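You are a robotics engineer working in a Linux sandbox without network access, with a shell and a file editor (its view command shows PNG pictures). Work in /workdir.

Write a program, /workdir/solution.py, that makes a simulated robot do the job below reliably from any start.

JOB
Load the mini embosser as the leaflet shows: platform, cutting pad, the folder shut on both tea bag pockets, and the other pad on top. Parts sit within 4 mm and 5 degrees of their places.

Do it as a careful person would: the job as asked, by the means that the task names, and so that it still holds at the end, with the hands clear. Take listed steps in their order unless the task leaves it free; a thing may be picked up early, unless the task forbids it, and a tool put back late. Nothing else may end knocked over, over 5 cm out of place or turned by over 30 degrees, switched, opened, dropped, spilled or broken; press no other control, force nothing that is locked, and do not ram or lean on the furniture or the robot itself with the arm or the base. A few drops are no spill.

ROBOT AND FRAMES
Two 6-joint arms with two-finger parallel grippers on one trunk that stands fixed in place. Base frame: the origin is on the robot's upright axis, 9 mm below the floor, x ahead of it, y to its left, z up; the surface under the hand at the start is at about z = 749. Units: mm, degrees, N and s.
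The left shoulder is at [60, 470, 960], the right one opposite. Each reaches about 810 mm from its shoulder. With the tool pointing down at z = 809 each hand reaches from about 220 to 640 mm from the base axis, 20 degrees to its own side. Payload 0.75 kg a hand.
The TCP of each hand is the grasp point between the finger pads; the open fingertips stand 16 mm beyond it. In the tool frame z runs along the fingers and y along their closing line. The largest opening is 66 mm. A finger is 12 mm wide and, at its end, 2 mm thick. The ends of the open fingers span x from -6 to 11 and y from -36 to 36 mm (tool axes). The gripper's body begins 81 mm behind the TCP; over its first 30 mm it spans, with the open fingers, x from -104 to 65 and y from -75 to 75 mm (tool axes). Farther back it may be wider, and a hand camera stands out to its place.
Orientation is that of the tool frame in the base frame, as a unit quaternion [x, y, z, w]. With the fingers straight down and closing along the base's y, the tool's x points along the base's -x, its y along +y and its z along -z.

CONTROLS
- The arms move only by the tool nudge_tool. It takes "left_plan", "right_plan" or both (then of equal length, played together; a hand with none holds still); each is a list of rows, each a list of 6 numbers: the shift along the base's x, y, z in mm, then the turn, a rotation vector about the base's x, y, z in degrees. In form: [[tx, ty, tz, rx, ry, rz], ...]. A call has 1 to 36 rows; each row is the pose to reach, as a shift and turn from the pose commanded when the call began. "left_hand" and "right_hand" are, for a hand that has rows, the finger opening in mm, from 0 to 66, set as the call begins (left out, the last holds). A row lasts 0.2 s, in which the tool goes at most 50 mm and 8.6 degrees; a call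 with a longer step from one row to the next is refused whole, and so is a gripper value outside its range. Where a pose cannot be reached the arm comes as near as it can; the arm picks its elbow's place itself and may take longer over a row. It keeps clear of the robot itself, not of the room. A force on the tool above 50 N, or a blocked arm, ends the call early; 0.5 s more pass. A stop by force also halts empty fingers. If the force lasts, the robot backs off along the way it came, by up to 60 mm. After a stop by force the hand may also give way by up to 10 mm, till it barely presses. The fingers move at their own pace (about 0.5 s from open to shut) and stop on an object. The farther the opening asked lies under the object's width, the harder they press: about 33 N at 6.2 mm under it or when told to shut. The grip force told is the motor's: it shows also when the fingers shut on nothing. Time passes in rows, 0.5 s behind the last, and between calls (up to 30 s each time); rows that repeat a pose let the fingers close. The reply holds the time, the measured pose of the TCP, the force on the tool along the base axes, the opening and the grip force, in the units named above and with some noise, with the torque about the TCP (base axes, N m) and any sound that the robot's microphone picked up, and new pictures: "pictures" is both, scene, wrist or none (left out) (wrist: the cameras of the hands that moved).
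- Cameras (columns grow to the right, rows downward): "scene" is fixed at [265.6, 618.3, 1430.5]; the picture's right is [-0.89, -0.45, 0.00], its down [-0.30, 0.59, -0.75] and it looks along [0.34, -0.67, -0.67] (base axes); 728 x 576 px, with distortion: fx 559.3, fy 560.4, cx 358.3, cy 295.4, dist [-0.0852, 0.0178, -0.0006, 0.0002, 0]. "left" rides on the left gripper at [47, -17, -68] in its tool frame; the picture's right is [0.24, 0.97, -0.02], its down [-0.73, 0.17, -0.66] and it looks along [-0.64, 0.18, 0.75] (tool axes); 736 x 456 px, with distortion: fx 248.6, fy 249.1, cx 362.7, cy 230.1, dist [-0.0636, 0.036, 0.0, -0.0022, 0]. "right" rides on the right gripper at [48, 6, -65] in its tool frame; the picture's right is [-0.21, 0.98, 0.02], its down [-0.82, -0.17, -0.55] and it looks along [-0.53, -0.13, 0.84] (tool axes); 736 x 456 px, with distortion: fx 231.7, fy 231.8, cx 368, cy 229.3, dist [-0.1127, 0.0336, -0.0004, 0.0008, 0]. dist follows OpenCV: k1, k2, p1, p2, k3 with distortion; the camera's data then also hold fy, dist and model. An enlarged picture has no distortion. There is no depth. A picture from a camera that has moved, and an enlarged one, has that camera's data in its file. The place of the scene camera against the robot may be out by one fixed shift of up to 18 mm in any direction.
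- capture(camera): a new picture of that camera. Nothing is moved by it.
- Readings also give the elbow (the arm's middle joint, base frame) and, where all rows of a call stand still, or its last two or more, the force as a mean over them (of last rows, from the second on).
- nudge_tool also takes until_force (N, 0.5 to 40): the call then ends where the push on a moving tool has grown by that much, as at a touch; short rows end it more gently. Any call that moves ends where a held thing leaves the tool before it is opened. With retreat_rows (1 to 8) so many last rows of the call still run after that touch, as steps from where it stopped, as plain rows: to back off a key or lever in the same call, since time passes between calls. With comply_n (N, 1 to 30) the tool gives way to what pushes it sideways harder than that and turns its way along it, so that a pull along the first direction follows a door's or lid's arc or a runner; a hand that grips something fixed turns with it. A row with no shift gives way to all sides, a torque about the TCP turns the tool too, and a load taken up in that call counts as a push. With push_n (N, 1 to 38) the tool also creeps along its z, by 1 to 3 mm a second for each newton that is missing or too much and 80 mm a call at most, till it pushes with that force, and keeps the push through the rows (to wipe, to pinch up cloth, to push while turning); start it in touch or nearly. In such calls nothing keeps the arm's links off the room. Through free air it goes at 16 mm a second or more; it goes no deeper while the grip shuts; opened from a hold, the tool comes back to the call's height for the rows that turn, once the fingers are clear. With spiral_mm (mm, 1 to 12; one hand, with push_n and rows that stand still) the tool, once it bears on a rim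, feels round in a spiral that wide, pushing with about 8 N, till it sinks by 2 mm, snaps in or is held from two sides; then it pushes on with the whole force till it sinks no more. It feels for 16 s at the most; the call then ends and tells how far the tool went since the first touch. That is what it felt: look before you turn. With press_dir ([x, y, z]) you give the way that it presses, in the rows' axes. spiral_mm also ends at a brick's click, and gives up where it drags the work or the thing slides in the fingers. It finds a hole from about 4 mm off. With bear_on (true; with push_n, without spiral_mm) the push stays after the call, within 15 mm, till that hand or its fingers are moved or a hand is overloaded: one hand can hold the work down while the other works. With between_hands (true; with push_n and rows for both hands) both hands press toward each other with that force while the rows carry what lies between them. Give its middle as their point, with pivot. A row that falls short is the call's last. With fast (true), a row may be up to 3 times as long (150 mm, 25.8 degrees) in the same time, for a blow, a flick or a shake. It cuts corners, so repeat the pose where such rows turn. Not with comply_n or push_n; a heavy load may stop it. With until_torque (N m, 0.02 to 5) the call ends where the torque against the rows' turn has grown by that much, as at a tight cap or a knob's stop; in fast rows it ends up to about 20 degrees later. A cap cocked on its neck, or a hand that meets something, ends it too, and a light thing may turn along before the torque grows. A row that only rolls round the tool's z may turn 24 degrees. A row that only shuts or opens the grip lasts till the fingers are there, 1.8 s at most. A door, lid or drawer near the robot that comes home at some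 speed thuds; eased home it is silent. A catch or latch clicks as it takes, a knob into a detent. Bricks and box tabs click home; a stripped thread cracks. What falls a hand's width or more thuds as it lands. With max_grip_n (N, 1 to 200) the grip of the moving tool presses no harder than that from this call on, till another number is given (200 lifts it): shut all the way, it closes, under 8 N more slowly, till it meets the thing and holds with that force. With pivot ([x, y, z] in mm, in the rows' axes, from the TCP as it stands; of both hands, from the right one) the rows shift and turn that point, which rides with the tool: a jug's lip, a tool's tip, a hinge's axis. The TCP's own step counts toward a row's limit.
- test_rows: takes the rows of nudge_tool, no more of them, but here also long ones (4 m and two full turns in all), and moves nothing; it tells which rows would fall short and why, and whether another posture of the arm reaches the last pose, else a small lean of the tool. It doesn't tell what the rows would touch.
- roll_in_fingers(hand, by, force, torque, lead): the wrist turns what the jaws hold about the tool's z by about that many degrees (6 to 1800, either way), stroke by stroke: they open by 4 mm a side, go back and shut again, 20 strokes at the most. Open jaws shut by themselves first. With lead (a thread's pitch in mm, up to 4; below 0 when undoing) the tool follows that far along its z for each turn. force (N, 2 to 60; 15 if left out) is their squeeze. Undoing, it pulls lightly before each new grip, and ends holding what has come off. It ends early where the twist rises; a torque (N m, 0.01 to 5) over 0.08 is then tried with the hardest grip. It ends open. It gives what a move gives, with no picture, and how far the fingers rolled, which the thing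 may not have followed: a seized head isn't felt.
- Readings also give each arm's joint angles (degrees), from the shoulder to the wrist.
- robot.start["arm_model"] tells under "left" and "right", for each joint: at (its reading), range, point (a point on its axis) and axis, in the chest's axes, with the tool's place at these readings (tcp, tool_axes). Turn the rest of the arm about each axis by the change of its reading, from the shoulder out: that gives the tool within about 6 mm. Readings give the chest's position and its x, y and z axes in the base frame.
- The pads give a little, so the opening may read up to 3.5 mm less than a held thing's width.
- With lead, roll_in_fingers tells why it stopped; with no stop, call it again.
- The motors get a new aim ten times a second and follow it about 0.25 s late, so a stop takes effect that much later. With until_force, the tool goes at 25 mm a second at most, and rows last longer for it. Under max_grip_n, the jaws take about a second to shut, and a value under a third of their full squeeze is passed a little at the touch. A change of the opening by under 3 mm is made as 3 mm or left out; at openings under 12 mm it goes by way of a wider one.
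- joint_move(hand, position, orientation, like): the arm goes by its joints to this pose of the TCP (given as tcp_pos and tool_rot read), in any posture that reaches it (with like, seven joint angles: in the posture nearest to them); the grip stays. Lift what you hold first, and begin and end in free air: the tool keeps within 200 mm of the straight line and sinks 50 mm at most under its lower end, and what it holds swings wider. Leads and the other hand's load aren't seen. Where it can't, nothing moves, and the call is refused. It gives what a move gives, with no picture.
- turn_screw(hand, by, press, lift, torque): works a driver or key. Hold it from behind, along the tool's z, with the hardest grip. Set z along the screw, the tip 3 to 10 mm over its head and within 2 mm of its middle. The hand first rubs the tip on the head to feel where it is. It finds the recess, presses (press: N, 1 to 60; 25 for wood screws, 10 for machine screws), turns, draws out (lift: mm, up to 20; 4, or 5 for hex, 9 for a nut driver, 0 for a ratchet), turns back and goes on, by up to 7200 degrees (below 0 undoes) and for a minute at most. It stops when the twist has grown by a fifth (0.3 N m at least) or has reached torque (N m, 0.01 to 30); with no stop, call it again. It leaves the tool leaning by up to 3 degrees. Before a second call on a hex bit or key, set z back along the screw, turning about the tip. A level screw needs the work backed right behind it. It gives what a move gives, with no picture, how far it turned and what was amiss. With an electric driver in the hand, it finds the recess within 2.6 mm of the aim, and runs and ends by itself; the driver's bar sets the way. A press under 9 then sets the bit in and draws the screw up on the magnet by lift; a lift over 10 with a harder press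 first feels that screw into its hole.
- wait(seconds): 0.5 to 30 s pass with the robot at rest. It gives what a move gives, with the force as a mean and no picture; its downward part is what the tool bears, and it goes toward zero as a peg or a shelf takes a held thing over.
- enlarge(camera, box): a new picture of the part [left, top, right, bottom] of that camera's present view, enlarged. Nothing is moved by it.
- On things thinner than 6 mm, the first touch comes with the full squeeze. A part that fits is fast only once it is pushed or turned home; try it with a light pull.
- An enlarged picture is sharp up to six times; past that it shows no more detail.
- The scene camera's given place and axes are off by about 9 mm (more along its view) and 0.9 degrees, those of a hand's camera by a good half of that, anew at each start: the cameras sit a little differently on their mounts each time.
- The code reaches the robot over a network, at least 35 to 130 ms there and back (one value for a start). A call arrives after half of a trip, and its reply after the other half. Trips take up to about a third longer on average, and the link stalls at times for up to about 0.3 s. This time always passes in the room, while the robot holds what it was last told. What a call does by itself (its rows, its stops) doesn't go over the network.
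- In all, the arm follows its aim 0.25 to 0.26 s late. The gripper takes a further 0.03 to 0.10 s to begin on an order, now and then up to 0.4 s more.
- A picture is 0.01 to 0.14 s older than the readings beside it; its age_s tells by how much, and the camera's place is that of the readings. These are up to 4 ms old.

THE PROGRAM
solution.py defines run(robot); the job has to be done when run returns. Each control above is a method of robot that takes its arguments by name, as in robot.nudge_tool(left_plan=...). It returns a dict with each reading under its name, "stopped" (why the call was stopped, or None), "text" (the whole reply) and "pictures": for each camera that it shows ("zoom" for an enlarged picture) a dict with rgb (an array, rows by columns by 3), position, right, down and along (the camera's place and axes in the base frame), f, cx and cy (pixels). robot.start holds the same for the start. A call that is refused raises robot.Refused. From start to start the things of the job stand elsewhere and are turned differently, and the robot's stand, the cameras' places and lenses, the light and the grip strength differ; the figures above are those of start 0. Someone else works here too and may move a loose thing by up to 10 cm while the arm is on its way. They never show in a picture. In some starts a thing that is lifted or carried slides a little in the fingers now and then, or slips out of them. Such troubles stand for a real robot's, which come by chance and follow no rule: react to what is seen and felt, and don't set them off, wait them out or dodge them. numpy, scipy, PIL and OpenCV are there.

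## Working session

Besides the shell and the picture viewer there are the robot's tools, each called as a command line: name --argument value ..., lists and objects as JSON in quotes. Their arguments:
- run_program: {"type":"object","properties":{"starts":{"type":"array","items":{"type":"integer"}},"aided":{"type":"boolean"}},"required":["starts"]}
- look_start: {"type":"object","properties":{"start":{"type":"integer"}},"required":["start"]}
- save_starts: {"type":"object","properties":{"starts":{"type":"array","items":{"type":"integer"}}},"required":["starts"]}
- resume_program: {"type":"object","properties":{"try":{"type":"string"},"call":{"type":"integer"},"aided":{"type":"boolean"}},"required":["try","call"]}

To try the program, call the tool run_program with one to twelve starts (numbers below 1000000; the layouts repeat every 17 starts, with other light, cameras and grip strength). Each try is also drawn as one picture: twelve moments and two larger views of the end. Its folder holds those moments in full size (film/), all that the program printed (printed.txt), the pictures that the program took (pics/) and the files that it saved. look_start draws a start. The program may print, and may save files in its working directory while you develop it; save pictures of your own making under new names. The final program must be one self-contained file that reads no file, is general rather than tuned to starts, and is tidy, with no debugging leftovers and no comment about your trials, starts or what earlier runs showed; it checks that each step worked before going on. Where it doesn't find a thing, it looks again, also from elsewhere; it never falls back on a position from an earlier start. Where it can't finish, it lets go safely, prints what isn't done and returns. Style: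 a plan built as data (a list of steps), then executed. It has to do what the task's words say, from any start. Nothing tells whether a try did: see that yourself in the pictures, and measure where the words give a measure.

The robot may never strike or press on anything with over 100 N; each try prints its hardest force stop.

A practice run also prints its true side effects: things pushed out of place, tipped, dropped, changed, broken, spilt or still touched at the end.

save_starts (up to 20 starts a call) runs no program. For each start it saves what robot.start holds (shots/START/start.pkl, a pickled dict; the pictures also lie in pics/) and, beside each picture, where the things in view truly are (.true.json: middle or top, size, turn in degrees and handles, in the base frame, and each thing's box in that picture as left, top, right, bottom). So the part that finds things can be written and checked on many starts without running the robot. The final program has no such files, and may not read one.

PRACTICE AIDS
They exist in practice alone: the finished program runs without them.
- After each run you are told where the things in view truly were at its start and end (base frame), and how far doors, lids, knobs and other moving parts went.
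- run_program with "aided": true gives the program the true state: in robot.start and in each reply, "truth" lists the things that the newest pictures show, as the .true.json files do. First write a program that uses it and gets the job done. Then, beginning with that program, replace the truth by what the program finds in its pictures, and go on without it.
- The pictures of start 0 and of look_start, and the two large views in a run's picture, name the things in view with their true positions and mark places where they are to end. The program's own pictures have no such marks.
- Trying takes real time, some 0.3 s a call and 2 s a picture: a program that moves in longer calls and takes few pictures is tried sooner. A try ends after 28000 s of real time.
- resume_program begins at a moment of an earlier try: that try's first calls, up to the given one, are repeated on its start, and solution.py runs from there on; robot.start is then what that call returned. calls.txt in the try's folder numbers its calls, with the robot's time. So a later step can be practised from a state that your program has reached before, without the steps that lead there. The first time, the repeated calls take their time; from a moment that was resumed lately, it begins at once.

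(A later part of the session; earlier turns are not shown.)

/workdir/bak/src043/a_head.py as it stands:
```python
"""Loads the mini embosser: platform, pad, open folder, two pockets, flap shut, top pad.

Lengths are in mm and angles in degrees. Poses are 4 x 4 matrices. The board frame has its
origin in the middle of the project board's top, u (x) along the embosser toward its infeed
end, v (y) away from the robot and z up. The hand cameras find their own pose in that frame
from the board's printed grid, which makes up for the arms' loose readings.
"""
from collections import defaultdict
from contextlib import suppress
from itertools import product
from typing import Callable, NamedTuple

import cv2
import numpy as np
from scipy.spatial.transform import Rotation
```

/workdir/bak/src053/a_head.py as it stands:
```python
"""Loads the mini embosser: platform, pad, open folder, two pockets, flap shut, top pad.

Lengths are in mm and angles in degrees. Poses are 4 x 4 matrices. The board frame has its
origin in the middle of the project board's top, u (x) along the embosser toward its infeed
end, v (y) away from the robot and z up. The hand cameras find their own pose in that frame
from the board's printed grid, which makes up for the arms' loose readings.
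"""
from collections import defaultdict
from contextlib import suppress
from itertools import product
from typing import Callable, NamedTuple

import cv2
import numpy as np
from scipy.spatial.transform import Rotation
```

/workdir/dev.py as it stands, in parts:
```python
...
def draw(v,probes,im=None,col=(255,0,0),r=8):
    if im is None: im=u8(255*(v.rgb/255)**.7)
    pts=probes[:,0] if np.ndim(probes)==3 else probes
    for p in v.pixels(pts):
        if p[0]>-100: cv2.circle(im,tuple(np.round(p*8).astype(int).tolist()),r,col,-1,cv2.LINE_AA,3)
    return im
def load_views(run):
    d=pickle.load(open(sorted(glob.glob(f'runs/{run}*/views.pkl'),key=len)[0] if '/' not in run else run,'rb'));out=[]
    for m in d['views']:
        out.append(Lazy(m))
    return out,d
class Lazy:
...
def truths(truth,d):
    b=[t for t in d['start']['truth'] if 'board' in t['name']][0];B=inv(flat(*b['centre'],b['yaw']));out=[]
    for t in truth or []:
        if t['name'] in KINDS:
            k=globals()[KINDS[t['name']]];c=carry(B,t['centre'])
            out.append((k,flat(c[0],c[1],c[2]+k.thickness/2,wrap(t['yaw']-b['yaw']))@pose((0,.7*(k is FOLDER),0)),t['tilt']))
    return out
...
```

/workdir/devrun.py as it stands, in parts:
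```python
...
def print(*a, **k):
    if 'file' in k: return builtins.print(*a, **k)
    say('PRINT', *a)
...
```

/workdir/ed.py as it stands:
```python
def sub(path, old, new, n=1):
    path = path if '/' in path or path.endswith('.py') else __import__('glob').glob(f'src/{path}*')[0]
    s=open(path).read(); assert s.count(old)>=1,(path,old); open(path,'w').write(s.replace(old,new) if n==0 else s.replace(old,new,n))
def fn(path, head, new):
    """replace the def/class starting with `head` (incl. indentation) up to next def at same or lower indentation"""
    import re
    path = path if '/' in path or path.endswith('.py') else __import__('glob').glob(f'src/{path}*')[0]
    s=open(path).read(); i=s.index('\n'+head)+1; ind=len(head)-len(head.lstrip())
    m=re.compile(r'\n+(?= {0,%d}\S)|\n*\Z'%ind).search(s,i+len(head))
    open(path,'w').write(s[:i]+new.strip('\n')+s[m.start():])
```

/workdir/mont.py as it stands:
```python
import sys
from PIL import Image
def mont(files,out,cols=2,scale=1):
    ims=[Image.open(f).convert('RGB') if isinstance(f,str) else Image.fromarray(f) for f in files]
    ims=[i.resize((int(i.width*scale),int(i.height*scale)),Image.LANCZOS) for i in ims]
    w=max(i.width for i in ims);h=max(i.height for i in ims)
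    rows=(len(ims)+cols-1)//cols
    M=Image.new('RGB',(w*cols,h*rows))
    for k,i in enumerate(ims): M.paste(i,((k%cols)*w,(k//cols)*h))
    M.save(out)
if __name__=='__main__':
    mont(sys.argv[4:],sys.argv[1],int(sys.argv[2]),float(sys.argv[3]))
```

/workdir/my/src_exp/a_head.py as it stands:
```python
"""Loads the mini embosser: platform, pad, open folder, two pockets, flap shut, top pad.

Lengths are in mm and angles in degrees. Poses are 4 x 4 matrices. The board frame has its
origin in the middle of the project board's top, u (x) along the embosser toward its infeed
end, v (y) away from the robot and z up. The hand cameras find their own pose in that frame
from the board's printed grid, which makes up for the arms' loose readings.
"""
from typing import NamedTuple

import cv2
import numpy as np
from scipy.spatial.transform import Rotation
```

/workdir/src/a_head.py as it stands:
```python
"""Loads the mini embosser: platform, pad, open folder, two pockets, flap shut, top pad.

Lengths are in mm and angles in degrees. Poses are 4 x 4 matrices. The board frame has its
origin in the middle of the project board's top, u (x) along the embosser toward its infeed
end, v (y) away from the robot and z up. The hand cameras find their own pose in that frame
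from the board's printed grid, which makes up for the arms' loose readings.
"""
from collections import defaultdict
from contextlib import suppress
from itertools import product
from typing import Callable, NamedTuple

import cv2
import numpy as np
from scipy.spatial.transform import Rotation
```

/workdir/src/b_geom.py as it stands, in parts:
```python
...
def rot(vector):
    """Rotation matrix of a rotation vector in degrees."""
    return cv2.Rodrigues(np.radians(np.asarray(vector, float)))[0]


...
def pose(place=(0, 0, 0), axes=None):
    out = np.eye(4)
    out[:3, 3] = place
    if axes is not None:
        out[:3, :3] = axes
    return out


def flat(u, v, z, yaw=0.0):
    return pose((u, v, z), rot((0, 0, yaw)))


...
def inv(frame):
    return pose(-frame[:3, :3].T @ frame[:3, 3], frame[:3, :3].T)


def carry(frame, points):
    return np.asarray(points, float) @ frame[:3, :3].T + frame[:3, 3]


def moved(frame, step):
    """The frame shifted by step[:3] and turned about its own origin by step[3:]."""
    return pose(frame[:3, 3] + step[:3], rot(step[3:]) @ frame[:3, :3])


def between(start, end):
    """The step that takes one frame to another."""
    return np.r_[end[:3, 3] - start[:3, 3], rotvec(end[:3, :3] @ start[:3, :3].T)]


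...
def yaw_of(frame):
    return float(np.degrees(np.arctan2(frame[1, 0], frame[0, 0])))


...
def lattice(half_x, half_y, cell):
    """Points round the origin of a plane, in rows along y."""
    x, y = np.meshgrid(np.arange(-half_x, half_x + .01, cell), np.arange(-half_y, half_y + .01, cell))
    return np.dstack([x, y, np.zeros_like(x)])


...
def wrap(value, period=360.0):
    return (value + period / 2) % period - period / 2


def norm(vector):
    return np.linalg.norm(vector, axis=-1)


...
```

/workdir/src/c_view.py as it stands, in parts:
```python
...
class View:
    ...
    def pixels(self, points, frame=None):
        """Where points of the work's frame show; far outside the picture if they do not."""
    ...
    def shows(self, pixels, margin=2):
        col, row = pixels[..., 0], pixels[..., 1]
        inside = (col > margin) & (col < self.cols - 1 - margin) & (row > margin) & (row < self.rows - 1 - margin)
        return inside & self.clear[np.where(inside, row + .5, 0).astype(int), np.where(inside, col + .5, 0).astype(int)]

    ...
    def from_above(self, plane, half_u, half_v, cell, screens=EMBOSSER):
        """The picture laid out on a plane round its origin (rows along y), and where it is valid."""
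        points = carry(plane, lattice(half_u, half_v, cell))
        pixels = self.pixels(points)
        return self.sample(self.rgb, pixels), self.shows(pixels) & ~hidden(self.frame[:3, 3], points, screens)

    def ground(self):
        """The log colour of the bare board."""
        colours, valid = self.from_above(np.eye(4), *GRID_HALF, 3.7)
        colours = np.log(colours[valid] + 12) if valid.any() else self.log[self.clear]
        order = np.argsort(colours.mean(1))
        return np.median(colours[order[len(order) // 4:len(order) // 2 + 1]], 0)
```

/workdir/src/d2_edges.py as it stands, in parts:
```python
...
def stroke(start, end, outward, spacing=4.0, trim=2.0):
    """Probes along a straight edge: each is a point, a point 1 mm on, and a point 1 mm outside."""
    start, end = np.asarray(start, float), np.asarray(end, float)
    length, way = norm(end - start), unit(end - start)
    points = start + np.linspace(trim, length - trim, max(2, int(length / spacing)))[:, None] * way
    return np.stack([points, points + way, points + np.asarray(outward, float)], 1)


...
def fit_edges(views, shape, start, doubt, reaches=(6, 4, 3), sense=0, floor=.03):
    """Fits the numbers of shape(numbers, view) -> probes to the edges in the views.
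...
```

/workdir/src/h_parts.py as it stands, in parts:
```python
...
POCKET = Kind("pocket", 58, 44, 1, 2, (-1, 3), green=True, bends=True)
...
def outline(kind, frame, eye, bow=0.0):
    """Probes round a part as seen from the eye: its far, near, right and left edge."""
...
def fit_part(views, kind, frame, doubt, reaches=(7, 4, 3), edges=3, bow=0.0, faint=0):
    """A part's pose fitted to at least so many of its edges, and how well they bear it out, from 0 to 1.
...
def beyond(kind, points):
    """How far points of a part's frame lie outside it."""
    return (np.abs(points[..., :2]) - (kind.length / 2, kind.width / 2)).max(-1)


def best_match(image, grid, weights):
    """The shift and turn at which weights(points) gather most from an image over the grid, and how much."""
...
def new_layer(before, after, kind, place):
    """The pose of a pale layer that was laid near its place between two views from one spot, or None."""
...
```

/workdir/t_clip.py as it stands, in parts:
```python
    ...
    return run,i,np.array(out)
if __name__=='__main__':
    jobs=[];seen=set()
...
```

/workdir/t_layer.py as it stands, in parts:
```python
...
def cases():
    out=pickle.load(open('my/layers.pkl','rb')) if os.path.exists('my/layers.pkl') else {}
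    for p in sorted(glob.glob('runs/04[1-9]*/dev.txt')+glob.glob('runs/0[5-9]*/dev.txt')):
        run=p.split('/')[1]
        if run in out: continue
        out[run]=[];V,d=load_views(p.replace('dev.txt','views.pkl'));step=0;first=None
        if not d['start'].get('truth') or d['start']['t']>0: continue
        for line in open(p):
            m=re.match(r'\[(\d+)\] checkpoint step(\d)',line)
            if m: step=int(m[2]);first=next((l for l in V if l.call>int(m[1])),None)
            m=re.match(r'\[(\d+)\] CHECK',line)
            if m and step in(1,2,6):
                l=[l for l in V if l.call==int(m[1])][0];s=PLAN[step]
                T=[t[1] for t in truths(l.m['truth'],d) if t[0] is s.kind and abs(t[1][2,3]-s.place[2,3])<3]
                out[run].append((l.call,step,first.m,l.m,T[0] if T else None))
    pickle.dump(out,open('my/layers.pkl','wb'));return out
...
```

```bash
cd /workdir && cat > x.py <<'E'
from ed import *
fn('h_','def new_layer(','''def new_layer(before, after, kind, place):
    """The pose of a pale layer that was laid near its place between two views from one spot, or None.

    What is overexposed in the first view may be brighter than it shows.
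    """
    half, cell = (kind.length / 2 + 30, kind.width / 2 + 24), .5
    (old, was_seen), (new, is_seen) = (view.from_above(place, *half, cell, ()) for view in (before, after))
    was_white, is_white = (cv2.dilate(image, np.ones((3, 3), np.uint8)) > 248 for image in (old, new))
    old, new = (cv2.GaussianBlur(image, (0, 0), 1.2) for image in (old, new))
    valid = cv2.erode((was_seen & is_seen).astype(np.uint8), np.ones((7, 7), np.uint8)).astype(bool)
    grid = lattice(*half, cell)
    core = valid & (beyond(kind, grid) < -8)
    if core.sum() < 1000:
        return None
    plain, telling = core & ~(was_white | is_white).all(-1), core & ~(was_white & is_white).all(-1)
    old *= np.median(((new + 12) / (old + 12))[valid & (beyond(kind, grid) > 8)], 0)
    veiled = old * (1 - kind.opacity)
    veiled += np.median((new - veiled)[plain if plain.sum() > 200 and kind.opacity < .8 else core], 0)
    models = (np.where(was_white, np.maximum(model, new), model).clip(0, 255) for model in (old, veiled))
    bare, covered = (norm(np.log((new + 12) / (model + 12))) / np.sqrt(3) for model in models)

    def weights(points):
        mask = np.clip(.5 - beyond(kind, points) / cell, 0, 1)
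        return mask / mask.sum()

    step, score = best_match((bare - covered) / (bare + covered + .04) * valid, grid, weights)
    return place @ step if score > .11 * max(telling.sum() / core.sum(), .4) else None
''')
E
python3 x.py; cat t_fall.py; python3 t_fall.py '05[0-9]' | tail -50
```

```text
from dev import *
rows=[]
for run in sorted(glob.glob(f'runs/{sys.argv[1]}_*')):
    try: d=pickle.load(open(run+'/views.pkl','rb'))
    except Exception: continue
    if not d['start'].get('truth'): continue
    last=None;e=None;out=[]
    for c,n,r in d['replies']:
        for t in r.get('truth') or []:
            if 'embosser' in t['name'] and 'yaw' in t: e=t
        if 'right_opening' not in r or e is None: continue
        E=inv(flat(*e['centre'],e['yaw']))
        ts=[t for t in r['truth'] if 'pocket' in t['name']]
        if not ts: continue
        t=min(ts,key=lambda t:norm(np.subtract(t['centre'],r['right_tcp_pos'])))
        p=np.r_[carry(E,t['centre'])+(-77.5,0,49),wrap(t['yaw']-e['yaw']),t['tilt']]
        if last is not None and 40<last[0]<45 and 46<r['right_opening']<48.5 and abs(p[1])<20:
            out.append('%4.1f z%.0f t%.0f o%.1f -> %4.1f (%3.1f) du%4.1f'%(last[1][1],last[1][2],last[1][4],last[0],p[1],p[1]-last[1][1],p[0]-last[1][0])); rows.append((last[1][1],p[1],p[1]-last[1][1],last[1][2],last[0]))
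        last=(r['right_opening'],p)
    if out: print(run[5:].ljust(12),' | '.join(out))
rows=np.array(rows);print(rows.mean(0),rows.std(0));print(np.corrcoef(rows.T))
050_start26  -6.1 z71 t31 o41.8 ->  1.9 (8.1) du 0.2 | -7.6 z72 t30 o42.0 ->  1.4 (9.1) du 0.1
050_start27  -8.0 z71 t30 o42.1 ->  2.2 (10.2) du-2.1 | -5.3 z73 t30 o41.7 ->  2.7 (8.1) du-0.3
050_start28  -7.6 z72 t29 o42.1 -> -0.6 (7.0) du-0.4 | -8.3 z72 t29 o42.1 ->  0.7 (9.0) du-0.5
050_start29  -9.0 z74 t31 o41.0 ->  1.1 (10.0) du-0.1 | -7.4 z73 t27 o42.1 ->  0.5 (8.0) du 0.7
050_start30  -7.5 z72 t32 o42.1 ->  1.5 (9.0) du-0.5 | -6.3 z72 t30 o42.1 ->  3.7 (10.0) du-0.5
051_start10  -7.9 z71 t29 o42.3 ->  0.2 (8.1) du-1.3 | -8.4 z72 t30 o42.0 -> -0.4 (8.1) du-0.3
051_start27  -9.1 z73 t29 o42.1 -> -2.1 (7.0) du 0.6 | -8.4 z72 t27 o41.7 ->  0.6 (9.1) du-0.2
051_start44  -7.9 z73 t30 o41.7 ->  0.1 (8.0) du 0.7 | -10.4 z71 t25 o42.1 -> -1.4 (9.1) du-0.2
054_start32  -6.8 z72 t27 o42.1 ->  5.2 (12.0) du 1.2 | -8.9 z72 t27 o42.1 -> -0.9 (8.0) du-0.9
054_start33  -10.0 z72 t32 o42.2 -> -1.0 (9.0) du-1.0 | -8.0 z72 t31 o42.2 -> -2.0 (6.0) du 0.0
054_start34  -10.6 z76 t30 o42.1 -> -0.6 (10.0) du 0.3 | -8.8 z73 t32 o42.1 ->  0.2 (9.0) du-0.7
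054_start35  -9.9 z72 t31 o40.6 -> -1.8 (8.0) du 0.6 | -13.4 z79 t42 o42.6 -> -1.2 (12.2) du 3.4
054_start36  -7.6 z71 t28 o42.2 -> -0.8 (6.8) du 1.8 | -8.3 z69 t32 o42.2 -> -3.4 (5.0) du 0.6
054_start37  -6.3 z71 t28 o42.3 ->  0.6 (7.0) du 0.4 | -6.7 z71 t26 o42.3 ->  1.4 (8.0) du-0.6
054_start38  -5.8 z70 t33 o42.1 ->  1.2 (7.0) du-0.9 | -6.9 z72 t29 o42.1 ->  1.1 (8.0) du 0.1
054_start39  -7.4 z72 t31 o41.9 ->  2.6 (10.0) du-0.3 | -6.2 z72 t39 o41.9 ->  2.7 (9.0) du-1.3
054_start40  -6.4 z72 t31 o42.0 ->  0.5 (7.0) du-0.7 | -5.8 z71 t27 o42.0 ->  1.2 (7.1) du 0.3
054_start41  -8.4 z73 t31 o42.2 -> -1.4 (7.0) du-1.2 | -6.3 z74 t32 o42.2 ->  3.7 (10.0) du-1.3
054_start42  -7.6 z73 t29 o42.2 -> -1.6 (6.0) du 0.2 | -7.8 z69 t27 o42.2 -> -1.8 (6.0) du-0.8
[-7.87  0.43  8.31 72.16 42.02] [1.57 1.84 1.56 1.69 0.34]
[[ 1.    0.59 -0.31 -0.55 -0.01]
 [ 0.59  1.    0.58  0.01 -0.06]
 [-0.31  0.58  1.    0.57 -0.06]
 [-0.55  0.01  0.57  1.    0.02]
 [-0.01 -0.06 -0.06  0.02  1.  ]]
```

```bash
cd /workdir && cat > t_pitch.py <<'E'
from dev import *
import re,os
def cases():
    out=pickle.load(open('my/pitch.pkl','rb')) if os.path.exists('my/pitch.pkl') else {}
    for p in sorted(glob.glob('runs/04[5-9]*/dev.txt')+glob.glob('runs/0[5-9]*/dev.txt')):
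        run=p.split('/')[1]
        if run in out: continue
        out[run]=[];V,d=load_views(p.replace('dev.txt','views.pkl'))
        if not d['start'].get('truth') or d['start']['t']>0: continue
        cur=None
        for line in open(p):
            m=re.match(r'\[(\d+)\] took pocket \[(.*?)\] (\S+) .*held \[(.*?)\]',line)
            if m: cur=dict(took=[l for l in V if l.call<=int(m[1])][-1].m,held=np.array(m[4].split(),float),views=[])
            m=re.match(r'\[(\d+)\]  hand \[(.*?)\] droop 0 \[(.*?)\] (\S+) t(\d+)',line)
            if m and cur:
                l=[l for l in V if l.call==int(m[1])][0];c=np.array(m[3].split(),float)
                f=flat(*c,float(m[4]))@pose((0,0,0),rot((float(m[5]) if len(cur['views'])==2 else 0,0,0)))
                T=[t for t in truths(l.m['truth'],d) if t[0] is POCKET]
                T=min(T,key=lambda t:norm(t[1][:3,3]-c))[1:] if T else None
                cur['views'].append((l.m,f,T))
            m=re.match(r'\[(\d+)\] CHECK pocket',line)
            if m and cur:
                l=[l for l in V if l.call==int(m[1])][0]
                T=[t for t in truths(l.m['truth'],d) if t[0] is POCKET]
                if len(cur['views'])==3 and T:
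                    cur['landed']=min(T,key=lambda t:norm(t[1][:2,3]-cur['views'][2][1][:2,3]))[1];out[run].append(cur)
                cur=None
    pickle.dump(out,open('my/pitch.pkl','wb'));return out
C=cases()
if __name__=='__main__':
    R=[]
    for run,cs in C.items():
        for c in cs:
            m,f,T=c['views'][2]
            if T is None: continue
            R.append((wrap(yaw_of(T[0])-yaw_of(f)),wrap(yaw_of(c['landed'])-yaw_of(f)),c['views'][1][2][1]))
            print(run[4:],m['call'],np.round(R[-1]),end=' | ')
    R=np.array(R);print();print(len(R),R.mean(0),R.std(0),np.corrcoef(R[:,:2].T)[0,1],np.polyfit(R[:,0],R[:,1],1))
E
python3 t_pitch.py | sed 's/start//g; s/\. / /g; s/  */ /g'
```

```text
12 163 [0 0 4.] | 12 184 [-0 2 1.] | 13 159 [0 3 1.] | 13 192 [0 0 3.] | 16 148 [0 0 2.] | 16 181 [-6 -0 15.] | 20 203 [0 2 0.] | 20 225 [ 1 -1 1.] | 22 109 [1 2 2.] | 22 161 [0 1 2.] | 20 179 [1 3 0.] | 20 200 [0 0 4.] | 22 120 [ 0 -1 3.] | 22 145 [-0 1 6.] | 23 223 [0 1 3.] | 23 244 [-0 1 2.] | 24 149 [1 1 1.] | 24 171 [0 2 1.] | 25 139 [-0 -1 0.] | 25 158 [0 1 1.] | 26 126 [1 1 1.] | 26 149 [-0 2 0.] | 27 166 [-0 3 1.] | 27 217 [0 1 1.] | 28 138 [0 0 1.] | 28 158 [ 0 -2 0.] | 29 134 [-1 3 2.] | 29 160 [-0 -0 3.] | 30 145 [1 2 2.] | 30 165 [0 1 1.] | 10 183 [1 4 2.] | 10 216 [0 0 1.] | 27 154 [-0 2 1.] | 27 181 [0 1 4.] | 44 153 [-0 -0 0.] | 44 174 [-0 -0 5.] | 32 213 [-0 1 3.] | 32 238 [-0 -0 2.] | 33 141 [0 1 3.] | 33 163 [0 1 1.] | 34 171 [-4 -7 8.] | 34 239 [2 3 3.] | 35 125 [-0 -4 2.] | 35 155 [-5 -3 17.] | 36 170 [-1 -1 2.] | 36 194 [-1 -1 2.] | 37 141 [0 0 2.] | 37 162 [1 3 4.] | 38 126 [ 0 -1 3.] | 38 145 [0 1 1.] | 39 124 [ 0 -4 1.] | 39 153 [1 3 9.] | 40 135 [0 1 2.] | 40 154 [1 1 3.] | 41 188 [0 2 1.] | 41 211 [-1 3 2.] | 42 161 [ 8 8 14.] | 42 189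 [-0 1 3.] | 
58 [0.04 0.73 2.84] [1.66 2.1 3.41] 0.5850388442034943 [0.74 0.7 ]
```

```bash
cd /workdir && cat > x.py <<'E'
from t_pitch import *
ims=[];R=[]
for run,cs in C.items():
    for c in cs:
        m,f,T=c['views'][2]
        if T is None: continue
        ty=wrap(yaw_of(T[0])-yaw_of(f));row=[ty,c['views'][1][2][1]]
        for k in (0,1,2):
            m,f,T=c['views'][k];v=Lazy(m)()
            g,s=fit_part([v],POCKET,f,(2,1,2,4,8,1,0),(9,6,4,3),2)
            d=between(np.eye(4),inv(f)@g);row+=[d[4],s]
            if abs(ty)>3 or len(ims)<3:
                im=draw(v,np.vstack(outline(POCKET,g,v.frame[:3,3])));x,y=v.pixels(f[:3,3]).astype(int);r=int(v.focal[0]*.6)
                ims.append(cv2.resize(im[max(0,y-r):y+r,max(0,x-r):x+r],(300,260)))
        R.append(row)
        if abs(ty)>1.5 or row[1]>5 or max(np.abs(row[2::2]))>5: print(run,m['call'],np.round(row,1))
R=np.array(R);print(R[abs(R[:,0])<1.5].mean(0),R[abs(R[:,0])<1.5].std(0))
mont(ims,'my/a.png',3,1)
E
python3 x.py
```

```text
045_start12 163 [ 0.1  4.  10.9  0.4  4.8  0.5  5.8  0.7]
045_start12 184 [-0.3  1.   1.5  0.9  8.8  0.4  7.9  0.8]
045_start16 148 [  0.4   2.   -6.2   0.4  -7.1   0.6 -11.3   0.6]
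045_start16 181 [-6.5 15.   6.   0.6 -2.7  0.7  5.5  0.5]
045_start20 203 [ 0.5  0.  -7.2  0.3  9.6  0.4  8.2  0.6]
045_start20 225 [1.2 1.  8.7 0.4 1.6 0.5 1.9 0.6]
045_start22 109 [0.7 2.  9.6 0.7 9.2 0.7 6.  0.7]
048_start20 179 [ 0.9  0.  -2.   0.5  5.5  0.3  1.3  0.6]
048_start20 200 [ 0.5  4.   4.9  0.5  5.9  0.6 -0.1  0.7]
048_start22 120 [ 0.3  3.   9.5  0.7  2.   0.3 13.6  0.6]
048_start22 145 [-0.1  6.  -0.3  0.8 -0.1  0.6  6.9  0.5]
048_start23 223 [0.4 3.  9.4 0.4 3.  0.2 7.3 0.4]
048_start23 244 [-0.1  2.  -0.3  0.3  8.8  0.3  9.6  0.3]
048_start25 139 [-0.4  0.   0.4  0.5  7.9  0.3  9.6  0.3]
050_start26 126 [1.  1.  6.5 0.6 8.3 0.6 3.1 0.7]
050_start27 166 [-0.3  1.   1.7  0.4  0.   0.3  7.7  0.3]
050_start27 217 [ 0.1  1.  -0.6  0.3  9.2  0.3  1.4  0.7]
050_start29 160 [-0.5  3.  -0.3  0.8 -0.5  0.7  5.3  0.7]
050_start30 145 [ 0.8  2.  -5.2  0.6  1.7  0.8 11.4  0.4]
051_start27 154 [-0.5  1.  -0.5  0.7  9.6  0.3  8.9  0.3]
054_start34 171 [-3.8  8.   4.7  0.2  1.   0.6  0.1  0.7]
054_start34 239 [ 1.6  3.  -4.5  0.5  2.6  0.8  4.1  0.7]
054_start35 125 [-0.2  2.   2.2  0.3 -5.   0.4 -4.4  0.5]
054_start35 155 [ -5.1  17.  -11.9   0.5  -1.4   0.6  -1.2   0.6]
054_start37 141 [ 0.3  2.  -1.3  0.7 -0.9  0.7  8.1  0.5]
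054_start38 145 [0.  1.  8.2 0.4 6.2 0.4 1.1 0.8]
054_start39 124 [0.5 1.  9.8 0.7 9.4 0.8 9.  0.8]
054_start39 153 [0.7 9.  8.2 0.8 2.4 0.7 3.1 0.9]
054_start40 135 [0.3 2.  6.9 0.6 6.5 0.6 8.4 0.6]
054_start40 154 [0.6 3.  8.2 0.7 3.4 0.7 8.8 0.5]
054_start42 161 [ 7.7 14.   2.3  0.6 11.1  0.8  2.3  0.7]
[0.16 2.04 1.7  0.6  2.03 0.6  3.17 0.64] [0.51 1.62 4.2  0.18 4.02 0.18 4.32 0.17]
```

View /workdir/my/a.png

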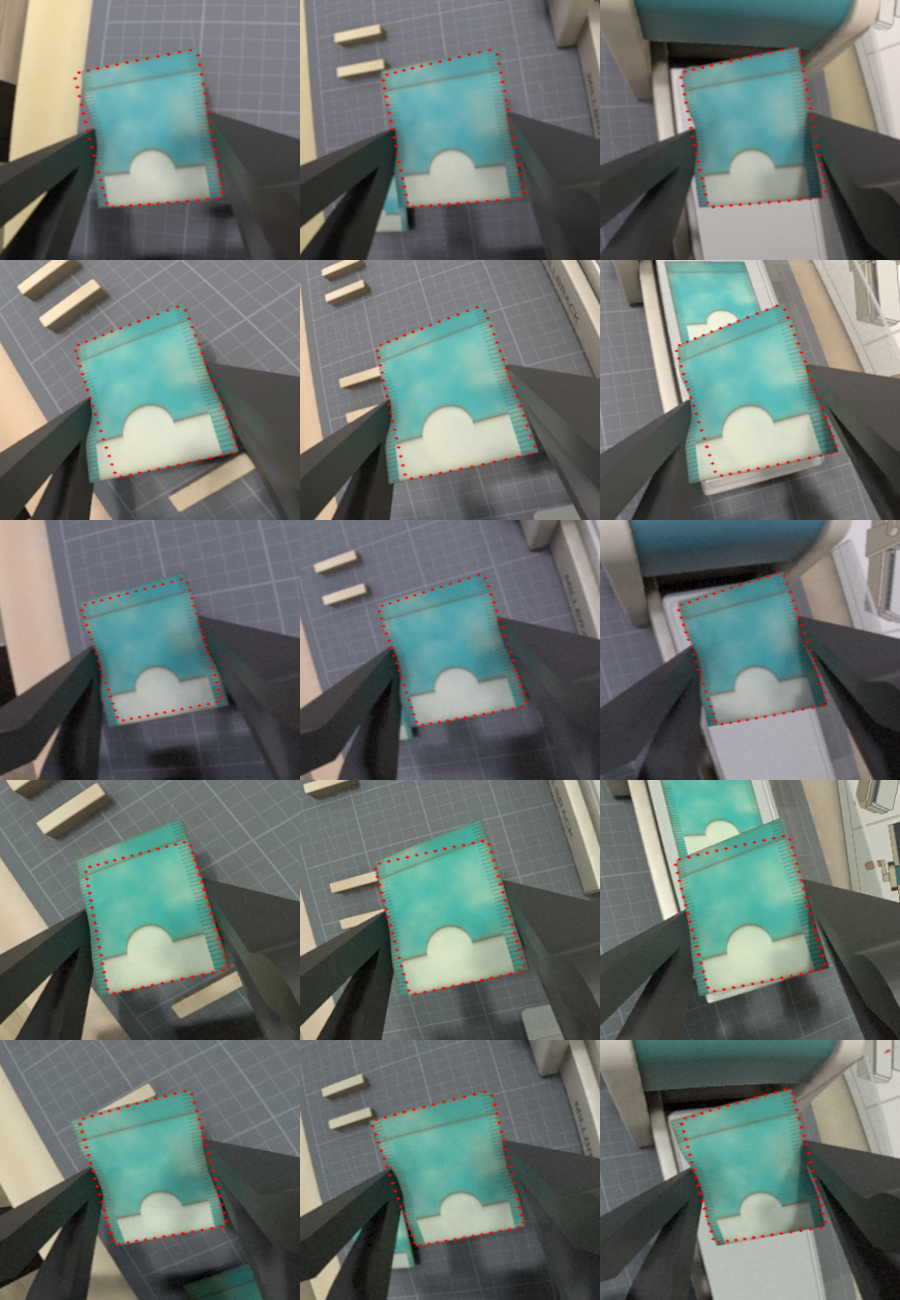

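```bash
cd /workdir && cat > x.py <<'E'
from t_pitch import *
from copy import copy
NOTCH=16.0
def green_outline(waist):
    half_x, half_y = POCKET.length / 2, POCKET.width / 2
    probes = np.vstack([stroke((-half_x, -half_y, 0), (-half_x, half_y, 0), (-1, 0, 0), 3)] + [
        edge for side in (-1, 1) for edge in (stroke((-half_x, side * half_y, 0), (half_x, side * half_y, 0), (0, side, 0), 2),
                                              stroke((NOTCH, side * 8, 0), (NOTCH, side * 19, 0), (1, 0, 0), 2))])
    probes[..., 1] *= 1 - waist / half_y * np.exp(-(probes[..., 0] / 14) ** 2)
    return probes
def fitg(v,f):
    t=copy(v);g=v.ground();t.plain=cv2.GaussianBlur(v.log[...,1]-v.log[...,0]-g[1]+g[0],(0,0),1).clip(.05,.4)
    t.plain=np.dstack([t.plain]*3)
    step,err,met,seen=fit_edges([t],lambda s,_:carry(f@moved(np.eye(4),s[:6]),green_outline(s[6])),(0,0,0,0,0,0,1),(3,1.5,3,6,12,2,.7),(22,14,8,5,3),1,.05)
    return f@moved(np.eye(4),step[:6]),step,met.sum()/seen.sum(),err
ims=[];R=[]
for run,cs in C.items():
    for c in cs:
        m,f,T=c['views'][2]
        if T is None: continue
        ty=wrap(yaw_of(T[0])-yaw_of(f));row=[ty,c['views'][1][2][1]]
        for k in (0,1,2):
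            m,f,T=c['views'][k];v=Lazy(m)()
            g,d,s,e=fitg(v,f);row+=[d[4],s]
            if abs(ty)>3 or len(ims)<3:
                im=draw(v,carry(g,green_outline(d[6])));x,y=v.pixels(f[:3,3]).astype(int);r=int(v.focal[0]*.6)
                ims.append(cv2.resize(im[max(0,y-r):y+r,max(0,x-r):x+r],(300,260)))
            if k==1: keep=np.r_[d,between(T[0],g)[:3]]
        R.append(row+list(keep))
        if abs(ty)>1.5 or row[1]>5 or max(np.abs(row[2::2]))>5: print(run,m['call'],np.round(R[-1],1))
R=np.array(R);print(R[abs(R[:,0])<1.5].mean(0));print(R[abs(R[:,0])<1.5].std(0))
mont(ims,'my/a.png',3,1)
E
python3 x.py
```

```text
045_start12 163 [ 0.1  4.  -1.1  0.9  6.   0.9  0.2  0.9  0.2 -0.   2.8  4.4  6.   0.2  1.   0.7  0.3 -1.3]
045_start12 184 [-0.3  1.   7.9  0.9  7.4  0.9 -0.3  0.9  0.3 -0.1  2.1  1.5  7.4 -0.   1.   0.7  0.2 -2. ]
045_start13 192 [  0.3   3.  -17.1   0.9   0.8   0.9   2.    0.8  -0.1  -0.    4.    2.9   0.8   0.6   1.6   0.6   0.8   1.4]
045_start16 148 [  0.4   2.  -22.    0.8  -6.5   0.7  -7.7   0.8  -2.4  -1.    3.8   7.3  -6.5   1.    1.   -0.2  -0.7   0.8]
045_start16 181 [ -6.5  15.  -10.8   0.9 -10.7   0.8  -9.9   0.8  -0.2  -0.3  10.    5.3 -10.7   0.7   1.   -0.6  -0.   -2.8]
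045_start20 225 [ 1.2  1.   5.6  0.9  5.   0.9  5.   0.9  0.  -0.1  4.4  0.5  5.   0.6  1.3  0.7 -0.1  0.7]
048_start20 179 [ 0.9  0.   5.6  0.9  0.2  0.9  0.4  0.9 -0.5 -0.2  7.   1.   0.2  0.2  1.4 -0.1  0.3  1.4]
048_start22 120 [ 0.3  3.   0.   0.9  5.1  0.9  0.   0.9  0.7 -0.1  4.5 -0.3  5.1  0.1  1.2 -0.2  0.2 -0.3]
048_start22 145 [-0.1  6.  -1.3  1.   2.5  1.  -0.6  0.9 -0.2  0.   4.8 -3.3  2.5  0.1  1.2  0.4 -0.2  1.1]
048_start23 223 [ 0.4  3.  -0.7  0.9 -5.5  0.9 -0.8  0.9 -1.3 -0.2  6.2  0.4 -5.5  0.3  1.3 -0.1 -0.5  1.5]
050_start27 166 [-0.3  1.  -0.6  0.9  5.9  0.9 -0.5  0.9 -0.1 -0.1  4.4  1.5  5.9  0.4  1.4  1.1  0.1 -1.7]
050_start27 217 [  0.1   1.  -11.7   0.9   0.4   0.9   0.3   0.9  -0.9  -0.2   5.6   1.1   0.4   0.2   1.3  -0.1   0.2   0.2]
050_start28 138 [ 0.4  1.   0.6  0.9  7.6  0.9  0.4  0.9  0.2 -0.3  1.3 -0.2  7.6  0.3  0.8  0.3  0.3 -2.6]
050_start28 158 [ 0.5  0.   0.9  1.   6.9  0.9  7.2  0.9  0.2 -0.2  3.3  1.5  6.9  0.3  1.3  0.5  0.5 -1.6]
050_start30 145 [  0.8   2.  -16.3   0.9   8.4   0.9   1.1   0.9   0.7  -0.    4.2   3.3   8.4   0.4   1.2   0.8   0.2  -1.5]
051_start10 183 [ 0.7  2.  -0.5  0.9  7.   0.9  6.8  0.9 -0.  -0.1  3.3  0.3  7.   0.3  1.1  0.8  0.4 -2.2]
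051_start10 216 [ 0.3  1.   0.4  1.  -0.3  1.   8.5  0.9 -0.4 -0.2  5.7  1.6 -0.3  0.3  1.2  0.4  1.1  0.4]
051_start27 181 [  0.4   4.  -11.4   0.9  -0.    1.    0.4   0.9  -0.4  -0.2   3.9  -2.5  -0.    0.3   1.    0.3   0.1   0. ]
054_start34 171 [-3.8  8.   4.3  0.9  1.8  0.9  2.1  0.8 -0.1 -0.1  5.6  0.6  1.8  0.5  0.6  0.5  0.1 -4. ]
054_start34 239 [ 1.6  3.  -9.3  0.9  3.1  1.   2.7  0.9  0.2 -0.2  6.5  1.4  3.1  0.3  1.2  0.1  0.3  0.7]
054_start35 125 [ -0.2   2.   -3.6   0.8 -16.2   0.8 -17.    0.8  -4.7  -1.2   3.1   7.6 -16.2   2.5   1.5   0.9  -0.9  -1.6]
054_start35 155 [ -5.1  17.  -10.2   0.8 -13.2   1.   -8.9   0.7  -1.6   0.2  12.5  10.6 -13.2   2.5   0.   -0.6   1.   -0.9]
054_start39 153 [ 0.7  9.   1.9  1.   1.   1.   2.   1.   0.  -0.2  4.1  9.   1.   0.8  0.8 -0.2  0.4  0.6]
054_start40 135 [ 0.3  2.  -0.9  0.9  9.4  0.8  0.   0.9  0.3 -0.1  1.9  2.2  9.4  0.4  1.1  0.7  0.1 -3.2]
054_start40 154 [ 0.6  3.  -0.3  0.9 -0.8  0.9  9.6  0.8  0.1 -0.1  5.  -1.9 -0.8  0.1  1.2 -0.2  0.3  0.6]
054_start42 161 [ 7.7 14.  13.   1.  13.5  1.  12.7  1.   2.2  0.2  4.4 -3.  13.5  1.1  1.1 -0.5 -0.1 -0.8]
[ 0.16  2.04 -0.88  0.94  1.14  0.94  0.72  0.91 -0.25 -0.18  4.7   1.26  1.14  0.16  1.2   0.1   0.11  0.2 ]
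[0.51 1.62 5.25 0.04 3.95 0.06 3.57 0.05 0.82 0.22 1.25 2.48 3.95 0.44 0.17 0.46 0.43 1.13]
```

View /workdir/my/a.png

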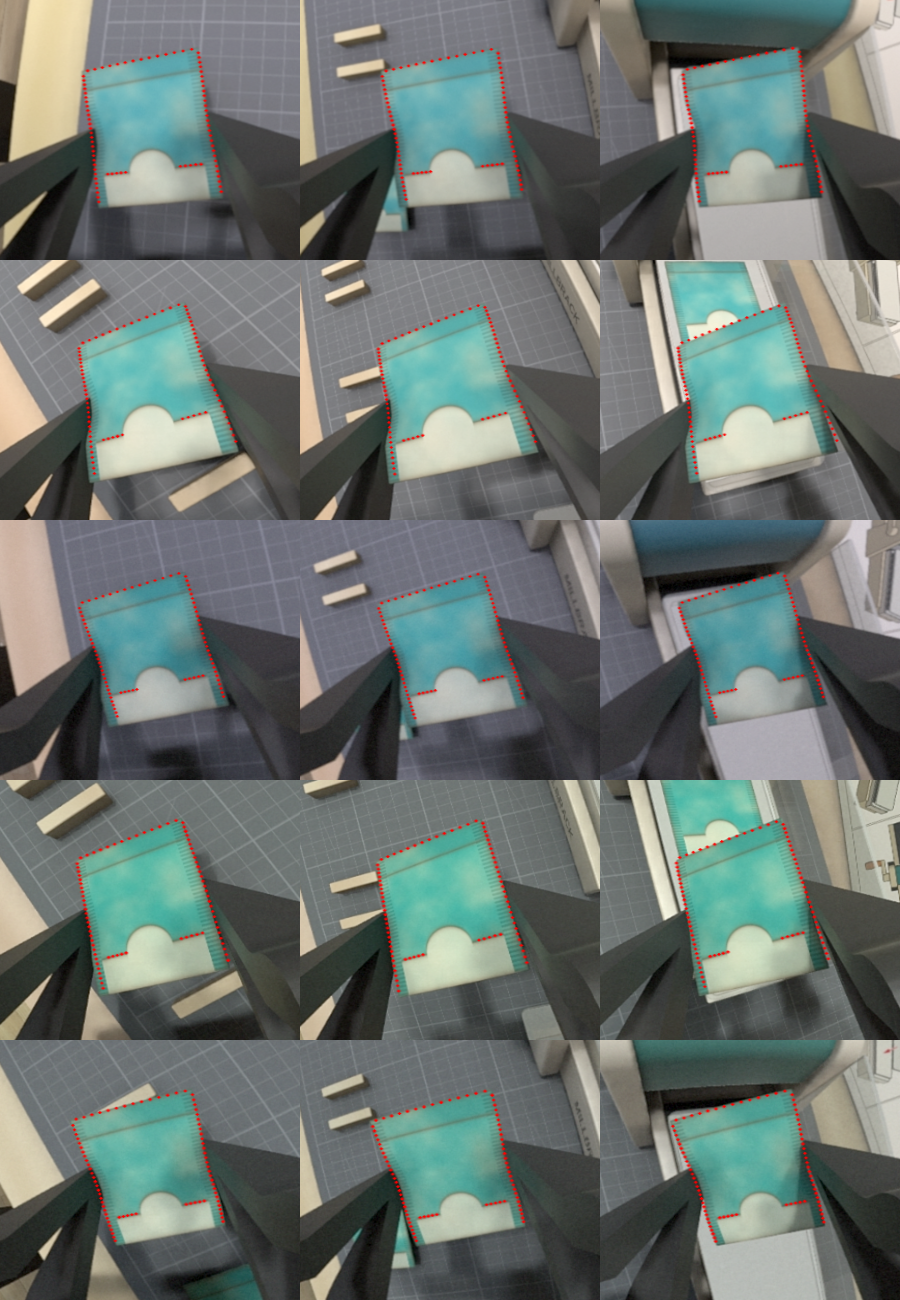

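```bash
cd /workdir && for n in 14.2 14.7; do sed -i "s/^NOTCH=.*/NOTCH=$n/; s/(0,0,0,0,0,0,1),(3,1.5,3,6,12,2,.7)/(0,0,4.5,0,0,0,1.2),(3,1.5,3,6,12,2,.4)/" x.py; python3 x.py; done
```

```text
045_start13 192 [  0.3   3.  -19.4   0.7   1.5   0.7  -0.1   0.7   0.9  -0.1   5.9   7.6   1.5   0.2   1.1   1.7   0.7   3.3]
045_start16 148 [  0.4   2.  -21.8   0.7  -6.5   0.7  -7.8   0.7  -2.1  -0.8   6.5  11.7  -6.5   1.3   1.1   0.1  -0.5   3.5]
045_start16 181 [-6.5 15.  -7.2  1.  -7.6  1.  -7.5  0.9  1.4 -0.3 10.2  7.2 -7.6  0.7  1.1  1.   0.  -2.6]
045_start22 109 [ 0.7  2.   1.7  0.8  9.2  0.9  6.7  0.9  2.2 -0.1  3.3  0.5  9.2  0.   1.4  0.9  0.3 -1.3]
048_start20 179 [ 0.9  0.   0.   0.9  7.9  0.8 -0.3  0.8  1.3 -0.2  6.7  5.2  7.9  0.5  1.5  1.7  0.4  1.1]
048_start22 120 [ 0.3  3.   2.   0.8 13.3  0.9  7.5  0.8  2.4 -0.1  3.4  2.1 13.3 -0.   1.5  1.5  0.3 -1.4]
048_start22 145 [-0.1  6.   0.6  0.8  3.   0.8  0.3  0.8  1.1 -0.2  6.7  2.8  3.  -0.3  1.4  1.8 -0.4  3. ]
048_start23 244 [-0.1  2.   5.9  0.7 -0.2  0.8  4.5  0.8  0.2 -0.2  8.   4.9 -0.2 -0.2  1.4  0.8 -0.2  2.9]
048_start24 149 [ 0.8  1.   2.7  0.9  2.3  0.9  9.5  0.9  1.1 -0.7  7.2  6.7  2.3 -0.7  1.3  0.4 -0.7  2.5]
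048_start24 171 [ 0.5  1.   9.   0.9  9.1  0.9  2.1  0.9  1.8 -0.3  5.1  5.4  9.1  0.2  1.4  0.9 -0.2 -0.2]
050_start26 126 [ 1.   1.   9.1  0.9  8.8  0.8  9.4  0.8  2.1 -0.1  3.3  3.7  8.8 -0.   1.4  1.7  0.3 -1. ]
050_start27 217 [ 0.1  1.  -9.6  0.8  4.   0.7  3.7  0.8  0.9 -0.2  6.   5.   4.   0.4  1.4  1.7  0.2  0.6]
050_start28 138 [ 0.4  1.   9.9  0.9  9.3  0.9  1.7  0.9  1.8 -0.1  2.7  1.8  9.3  0.3  1.4  1.8  0.4 -1.2]
050_start28 158 [ 0.5  0.   8.   0.8  7.5  0.8  7.2  0.8  1.5 -0.2  5.   4.5  7.5  0.5  1.5  1.8  0.6  0.1]
050_start30 145 [  0.8   2.  -15.6   0.9   6.8   0.9   1.1   0.9   1.9   0.    6.8   6.9   6.8   0.2   1.4   2.    0.3   1.1]
051_start10 183 [ 0.7  2.   0.7  0.9  6.9  0.9  0.1  0.8  1.2 -0.1  5.4  4.1  6.9 -0.1  1.3  2.   0.4 -0.1]
051_start10 216 [ 0.3  1.   2.3  0.9  8.5  0.9  1.1  0.9  1.4 -0.1  5.1  4.8  8.5  0.   1.4  2.2  1.2 -0.2]
051_start27 154 [-0.5  1.   0.6  0.8  7.7  0.8  0.3  0.8  1.3 -0.2  4.1  2.8  7.7  0.5  1.5  2.   0.6 -0.9]
051_start27 181 [ 0.4  4.  -9.7  0.8  5.3  0.6  5.6  0.7  1.5 -0.4  3.5  2.   5.3  0.5  1.3  2.2 -0.  -0.4]
051_start44 153 [-0.4  0.   1.4  0.9 -0.   0.9  7.   0.8  0.5 -0.4  7.6  7.2 -0.  -0.6  1.4  0.9 -0.2  3.1]
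054_start33 141 [ 0.   3.  10.4  1.  10.   0.9 11.1  0.9  2.3 -0.1  3.9  5.9 10.   0.3  1.5  1.9  0.3 -0.2]
054_start33 163 [ 0.1  1.  10.6  0.9 10.8  0.9 10.7  0.9  2.4 -0.2  3.3  4.3 10.8 -0.2  1.4  1.6  0.4 -0.5]
054_start34 171 [-3.8  8.  -3.9  0.7 -5.7  0.7 -6.4  0.8  0.5 -0.2  9.4  1.8 -5.7  0.2  1.2  1.2 -0.  -0.2]
054_start34 239 [  1.6   3.  -14.6   0.9   3.5   0.9   3.4   0.8   1.5  -0.2   9.2   6.9   3.5   0.1   1.3   1.5   0.3   3.4]
054_start35 125 [ -0.2   2.   -0.9   0.6 -13.3   0.6 -13.1   0.6  -4.8  -1.3   5.2  12.5 -13.3   1.5   1.2   0.8  -0.9   0.5]
054_start35 155 [-5.1 17.  -7.4  0.8 -0.5  0.7 -0.8  0.6  0.2  1.3  8.  10.6 -0.5  3.7  1.   1.1  2.1 -5.4]
054_start36 170 [-0.6  2.   1.   0.8  7.2  0.8  0.8  0.8  1.4 -0.2  3.9  1.7  7.2  0.4  1.5  1.3  0.2 -0. ]
054_start39 124 [ 0.5  1.   6.6  0.9  7.6  0.9  1.5  0.9  2.3  0.   4.5  4.   7.6 -0.1  1.3  1.1 -0.   0.5]
054_start39 153 [ 0.7  9.   2.4  1.   1.8  1.   2.5  1.   1.6  0.2  6.9 12.4  1.8  0.4  1.2  1.4  0.8  3.4]
054_start40 135 [ 0.3  2.   7.3  0.8  1.7  0.8  1.   0.8  1.5 -0.2  7.   5.7  1.7 -0.2  1.4  1.9 -0.   1.9]
054_start40 154 [ 0.6  3.   0.3  0.7  9.2  0.8  9.3  0.8  1.9 -0.1  2.8 -0.5  9.2 -0.1  1.4  1.7  0.2 -1.6]
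054_start42 161 [ 7.7 14.  10.3  0.9 10.5  0.9 10.9  0.9  3.3  0.6  7.2  1.8 10.5  1.6  1.5  0.6  0.3  2. ]
[ 0.16  2.04  0.89  0.82  2.74  0.81  1.69  0.8   1.04 -0.32  6.2   5.32  2.74 -0.11  1.41  1.38 -0.02  1.7 ]
[0.51 1.62 6.15 0.09 4.85 0.09 4.17 0.1  1.12 0.28 1.72 2.77 4.85 0.48 0.13 0.5  0.52 1.66]
045_start13 192 [  0.3   3.  -18.6   0.8   2.9   0.7   0.7   0.8   0.6  -0.4   4.8   6.2   2.9  -0.5   1.5   1.4   0.4   2.2]
045_start16 148 [  0.4   2.  -21.8   0.7  -6.3   0.7  -7.7   0.7  -2.2  -0.9   5.7  10.6  -6.3   1.1   1.1   0.1  -0.6   2.7]
045_start16 181 [-6.5 15.  -8.9  1.  -9.   1.  -8.7  0.9  1.  -0.3 10.5  6.9 -9.   0.7  1.1  0.6 -0.  -2.3]
045_start22 109 [ 0.7  2.   4.9  0.9  6.7  0.9  4.5  0.9  1.9 -0.2  4.3  1.1  6.7 -0.1  1.4  0.5  0.2 -0.3]
048_start20 179 [ 0.9  0.   6.4  0.9  4.9  0.9  0.1  0.8  0.7 -0.2  7.3  4.3  4.9  0.4  1.5  1.1  0.4  1.7]
048_start22 120 [ 0.3  3.   6.3  0.9  8.1  0.9  5.3  0.9  2.  -0.2  4.9  2.2  8.1 -0.2  1.4  1.   0.2  0.1]
048_start22 145 [-0.1  6.   0.3  0.8  3.2  0.8  0.3  0.9  0.8 -0.1  6.   0.5  3.2 -0.2  1.4  1.4 -0.3  2.3]
050_start26 126 [ 1.   1.   2.7  1.   6.8  1.   9.9  0.8  1.7 -0.   4.2  3.1  6.8  0.1  1.6  1.3  0.4 -0.1]
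050_start27 217 [  0.1   1.  -11.2   0.9   0.7   0.9   0.6   0.9   0.1  -0.2   7.3   4.5   0.7   0.2   1.4   0.9   0.2   1.9]
050_start28 138 [ 0.4  1.   1.6  1.   2.2  0.9  5.3  0.9  1.2 -0.4  5.3  2.7  2.2 -0.4  1.4  1.3  0.1  1.4]
050_start30 145 [  0.8   2.  -15.8   0.9   5.3   0.9   1.2   0.9   1.5   0.    6.7   5.7   5.3   0.3   1.4   1.6   0.3   1. ]
051_start10 183 [ 0.7  2.   0.2  1.   5.3  0.9  0.2  0.9  0.9 -0.   5.5  2.8  5.3  0.2  1.4  1.6  0.5 -0. ]
051_start27 181 [  0.4   4.  -10.1   0.8   1.4   0.8   4.3   0.9   0.4  -0.4   5.    1.4   1.4  -0.3   1.3   1.1  -0.1   1.1]
054_start33 141 [ 0.   3.   7.5  1.   7.1  1.   7.8  1.   1.8 -0.3  4.4  6.   7.1 -0.2  1.4  1.4  0.1  0.3]
054_start33 163 [ 0.1  1.   7.1  1.   8.   1.   7.3  0.9  1.9 -0.2  3.7  3.9  8.  -0.4  1.4  1.1  0.4 -0.1]
054_start34 171 [-3.8  8.  -4.   0.9 -4.6  0.8 -7.   0.9  0.3 -0.2  8.7  1.5 -4.6  0.2  1.1  0.9  0.  -0.9]
054_start34 239 [  1.6   3.  -15.2   1.    3.5   1.    3.2   0.9   1.2  -0.2   8.5   5.1   3.5   0.2   1.4   1.1   0.3   2.7]
054_start35 125 [ -0.2   2.   -4.4   0.7 -14.    0.6 -13.5   0.6  -4.8  -1.3   4.6  11.3 -14.    1.8   1.3   0.9  -1.   -0.1]
054_start35 155 [ -5.1  17.  -12.1   1.   -4.3   0.7  -6.1   0.7  -0.4   1.    9.2   9.9  -4.3   3.5   1.    0.6   1.8  -4.2]
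054_start39 124 [ 0.5  1.   5.5  0.9  5.9  0.9  1.3  0.9  1.8 -0.   4.4  3.1  5.9  0.   1.3  0.6 -0.1  0.4]
054_start39 153 [ 0.7  9.   2.2  1.   1.6  1.   2.4  1.   1.2  0.1  6.1 11.5  1.6  0.5  1.1  0.9  0.7  2.6]
054_start40 135 [ 0.3  2.   6.3  0.8  1.4  0.9  7.7  0.8  1.  -0.2  6.5  4.3  1.4 -0.2  1.4  1.5 -0.   1.4]
054_start41 188 [ 0.2  1.   2.3  0.9  1.9  1.   8.   0.8  0.6 -0.4  7.   5.6  1.9 -0.6  1.7  0.8 -0.1  1.4]
054_start42 161 [ 7.7 14.  10.7  1.  11.   1.  10.8  1.   3.   0.5  6.5 -0.1 11.   1.6  1.4  0.3  0.3  1.3]
[ 0.16  2.04 -0.05  0.9   1.47  0.89  1.37  0.87  0.64 -0.26  6.24  4.25  1.47 -0.07  1.45  0.99  0.03  1.74]
[0.51 1.62 5.64 0.08 3.43 0.08 3.44 0.08 1.01 0.24 1.15 2.38 3.43 0.41 0.16 0.44 0.46 0.97]
```

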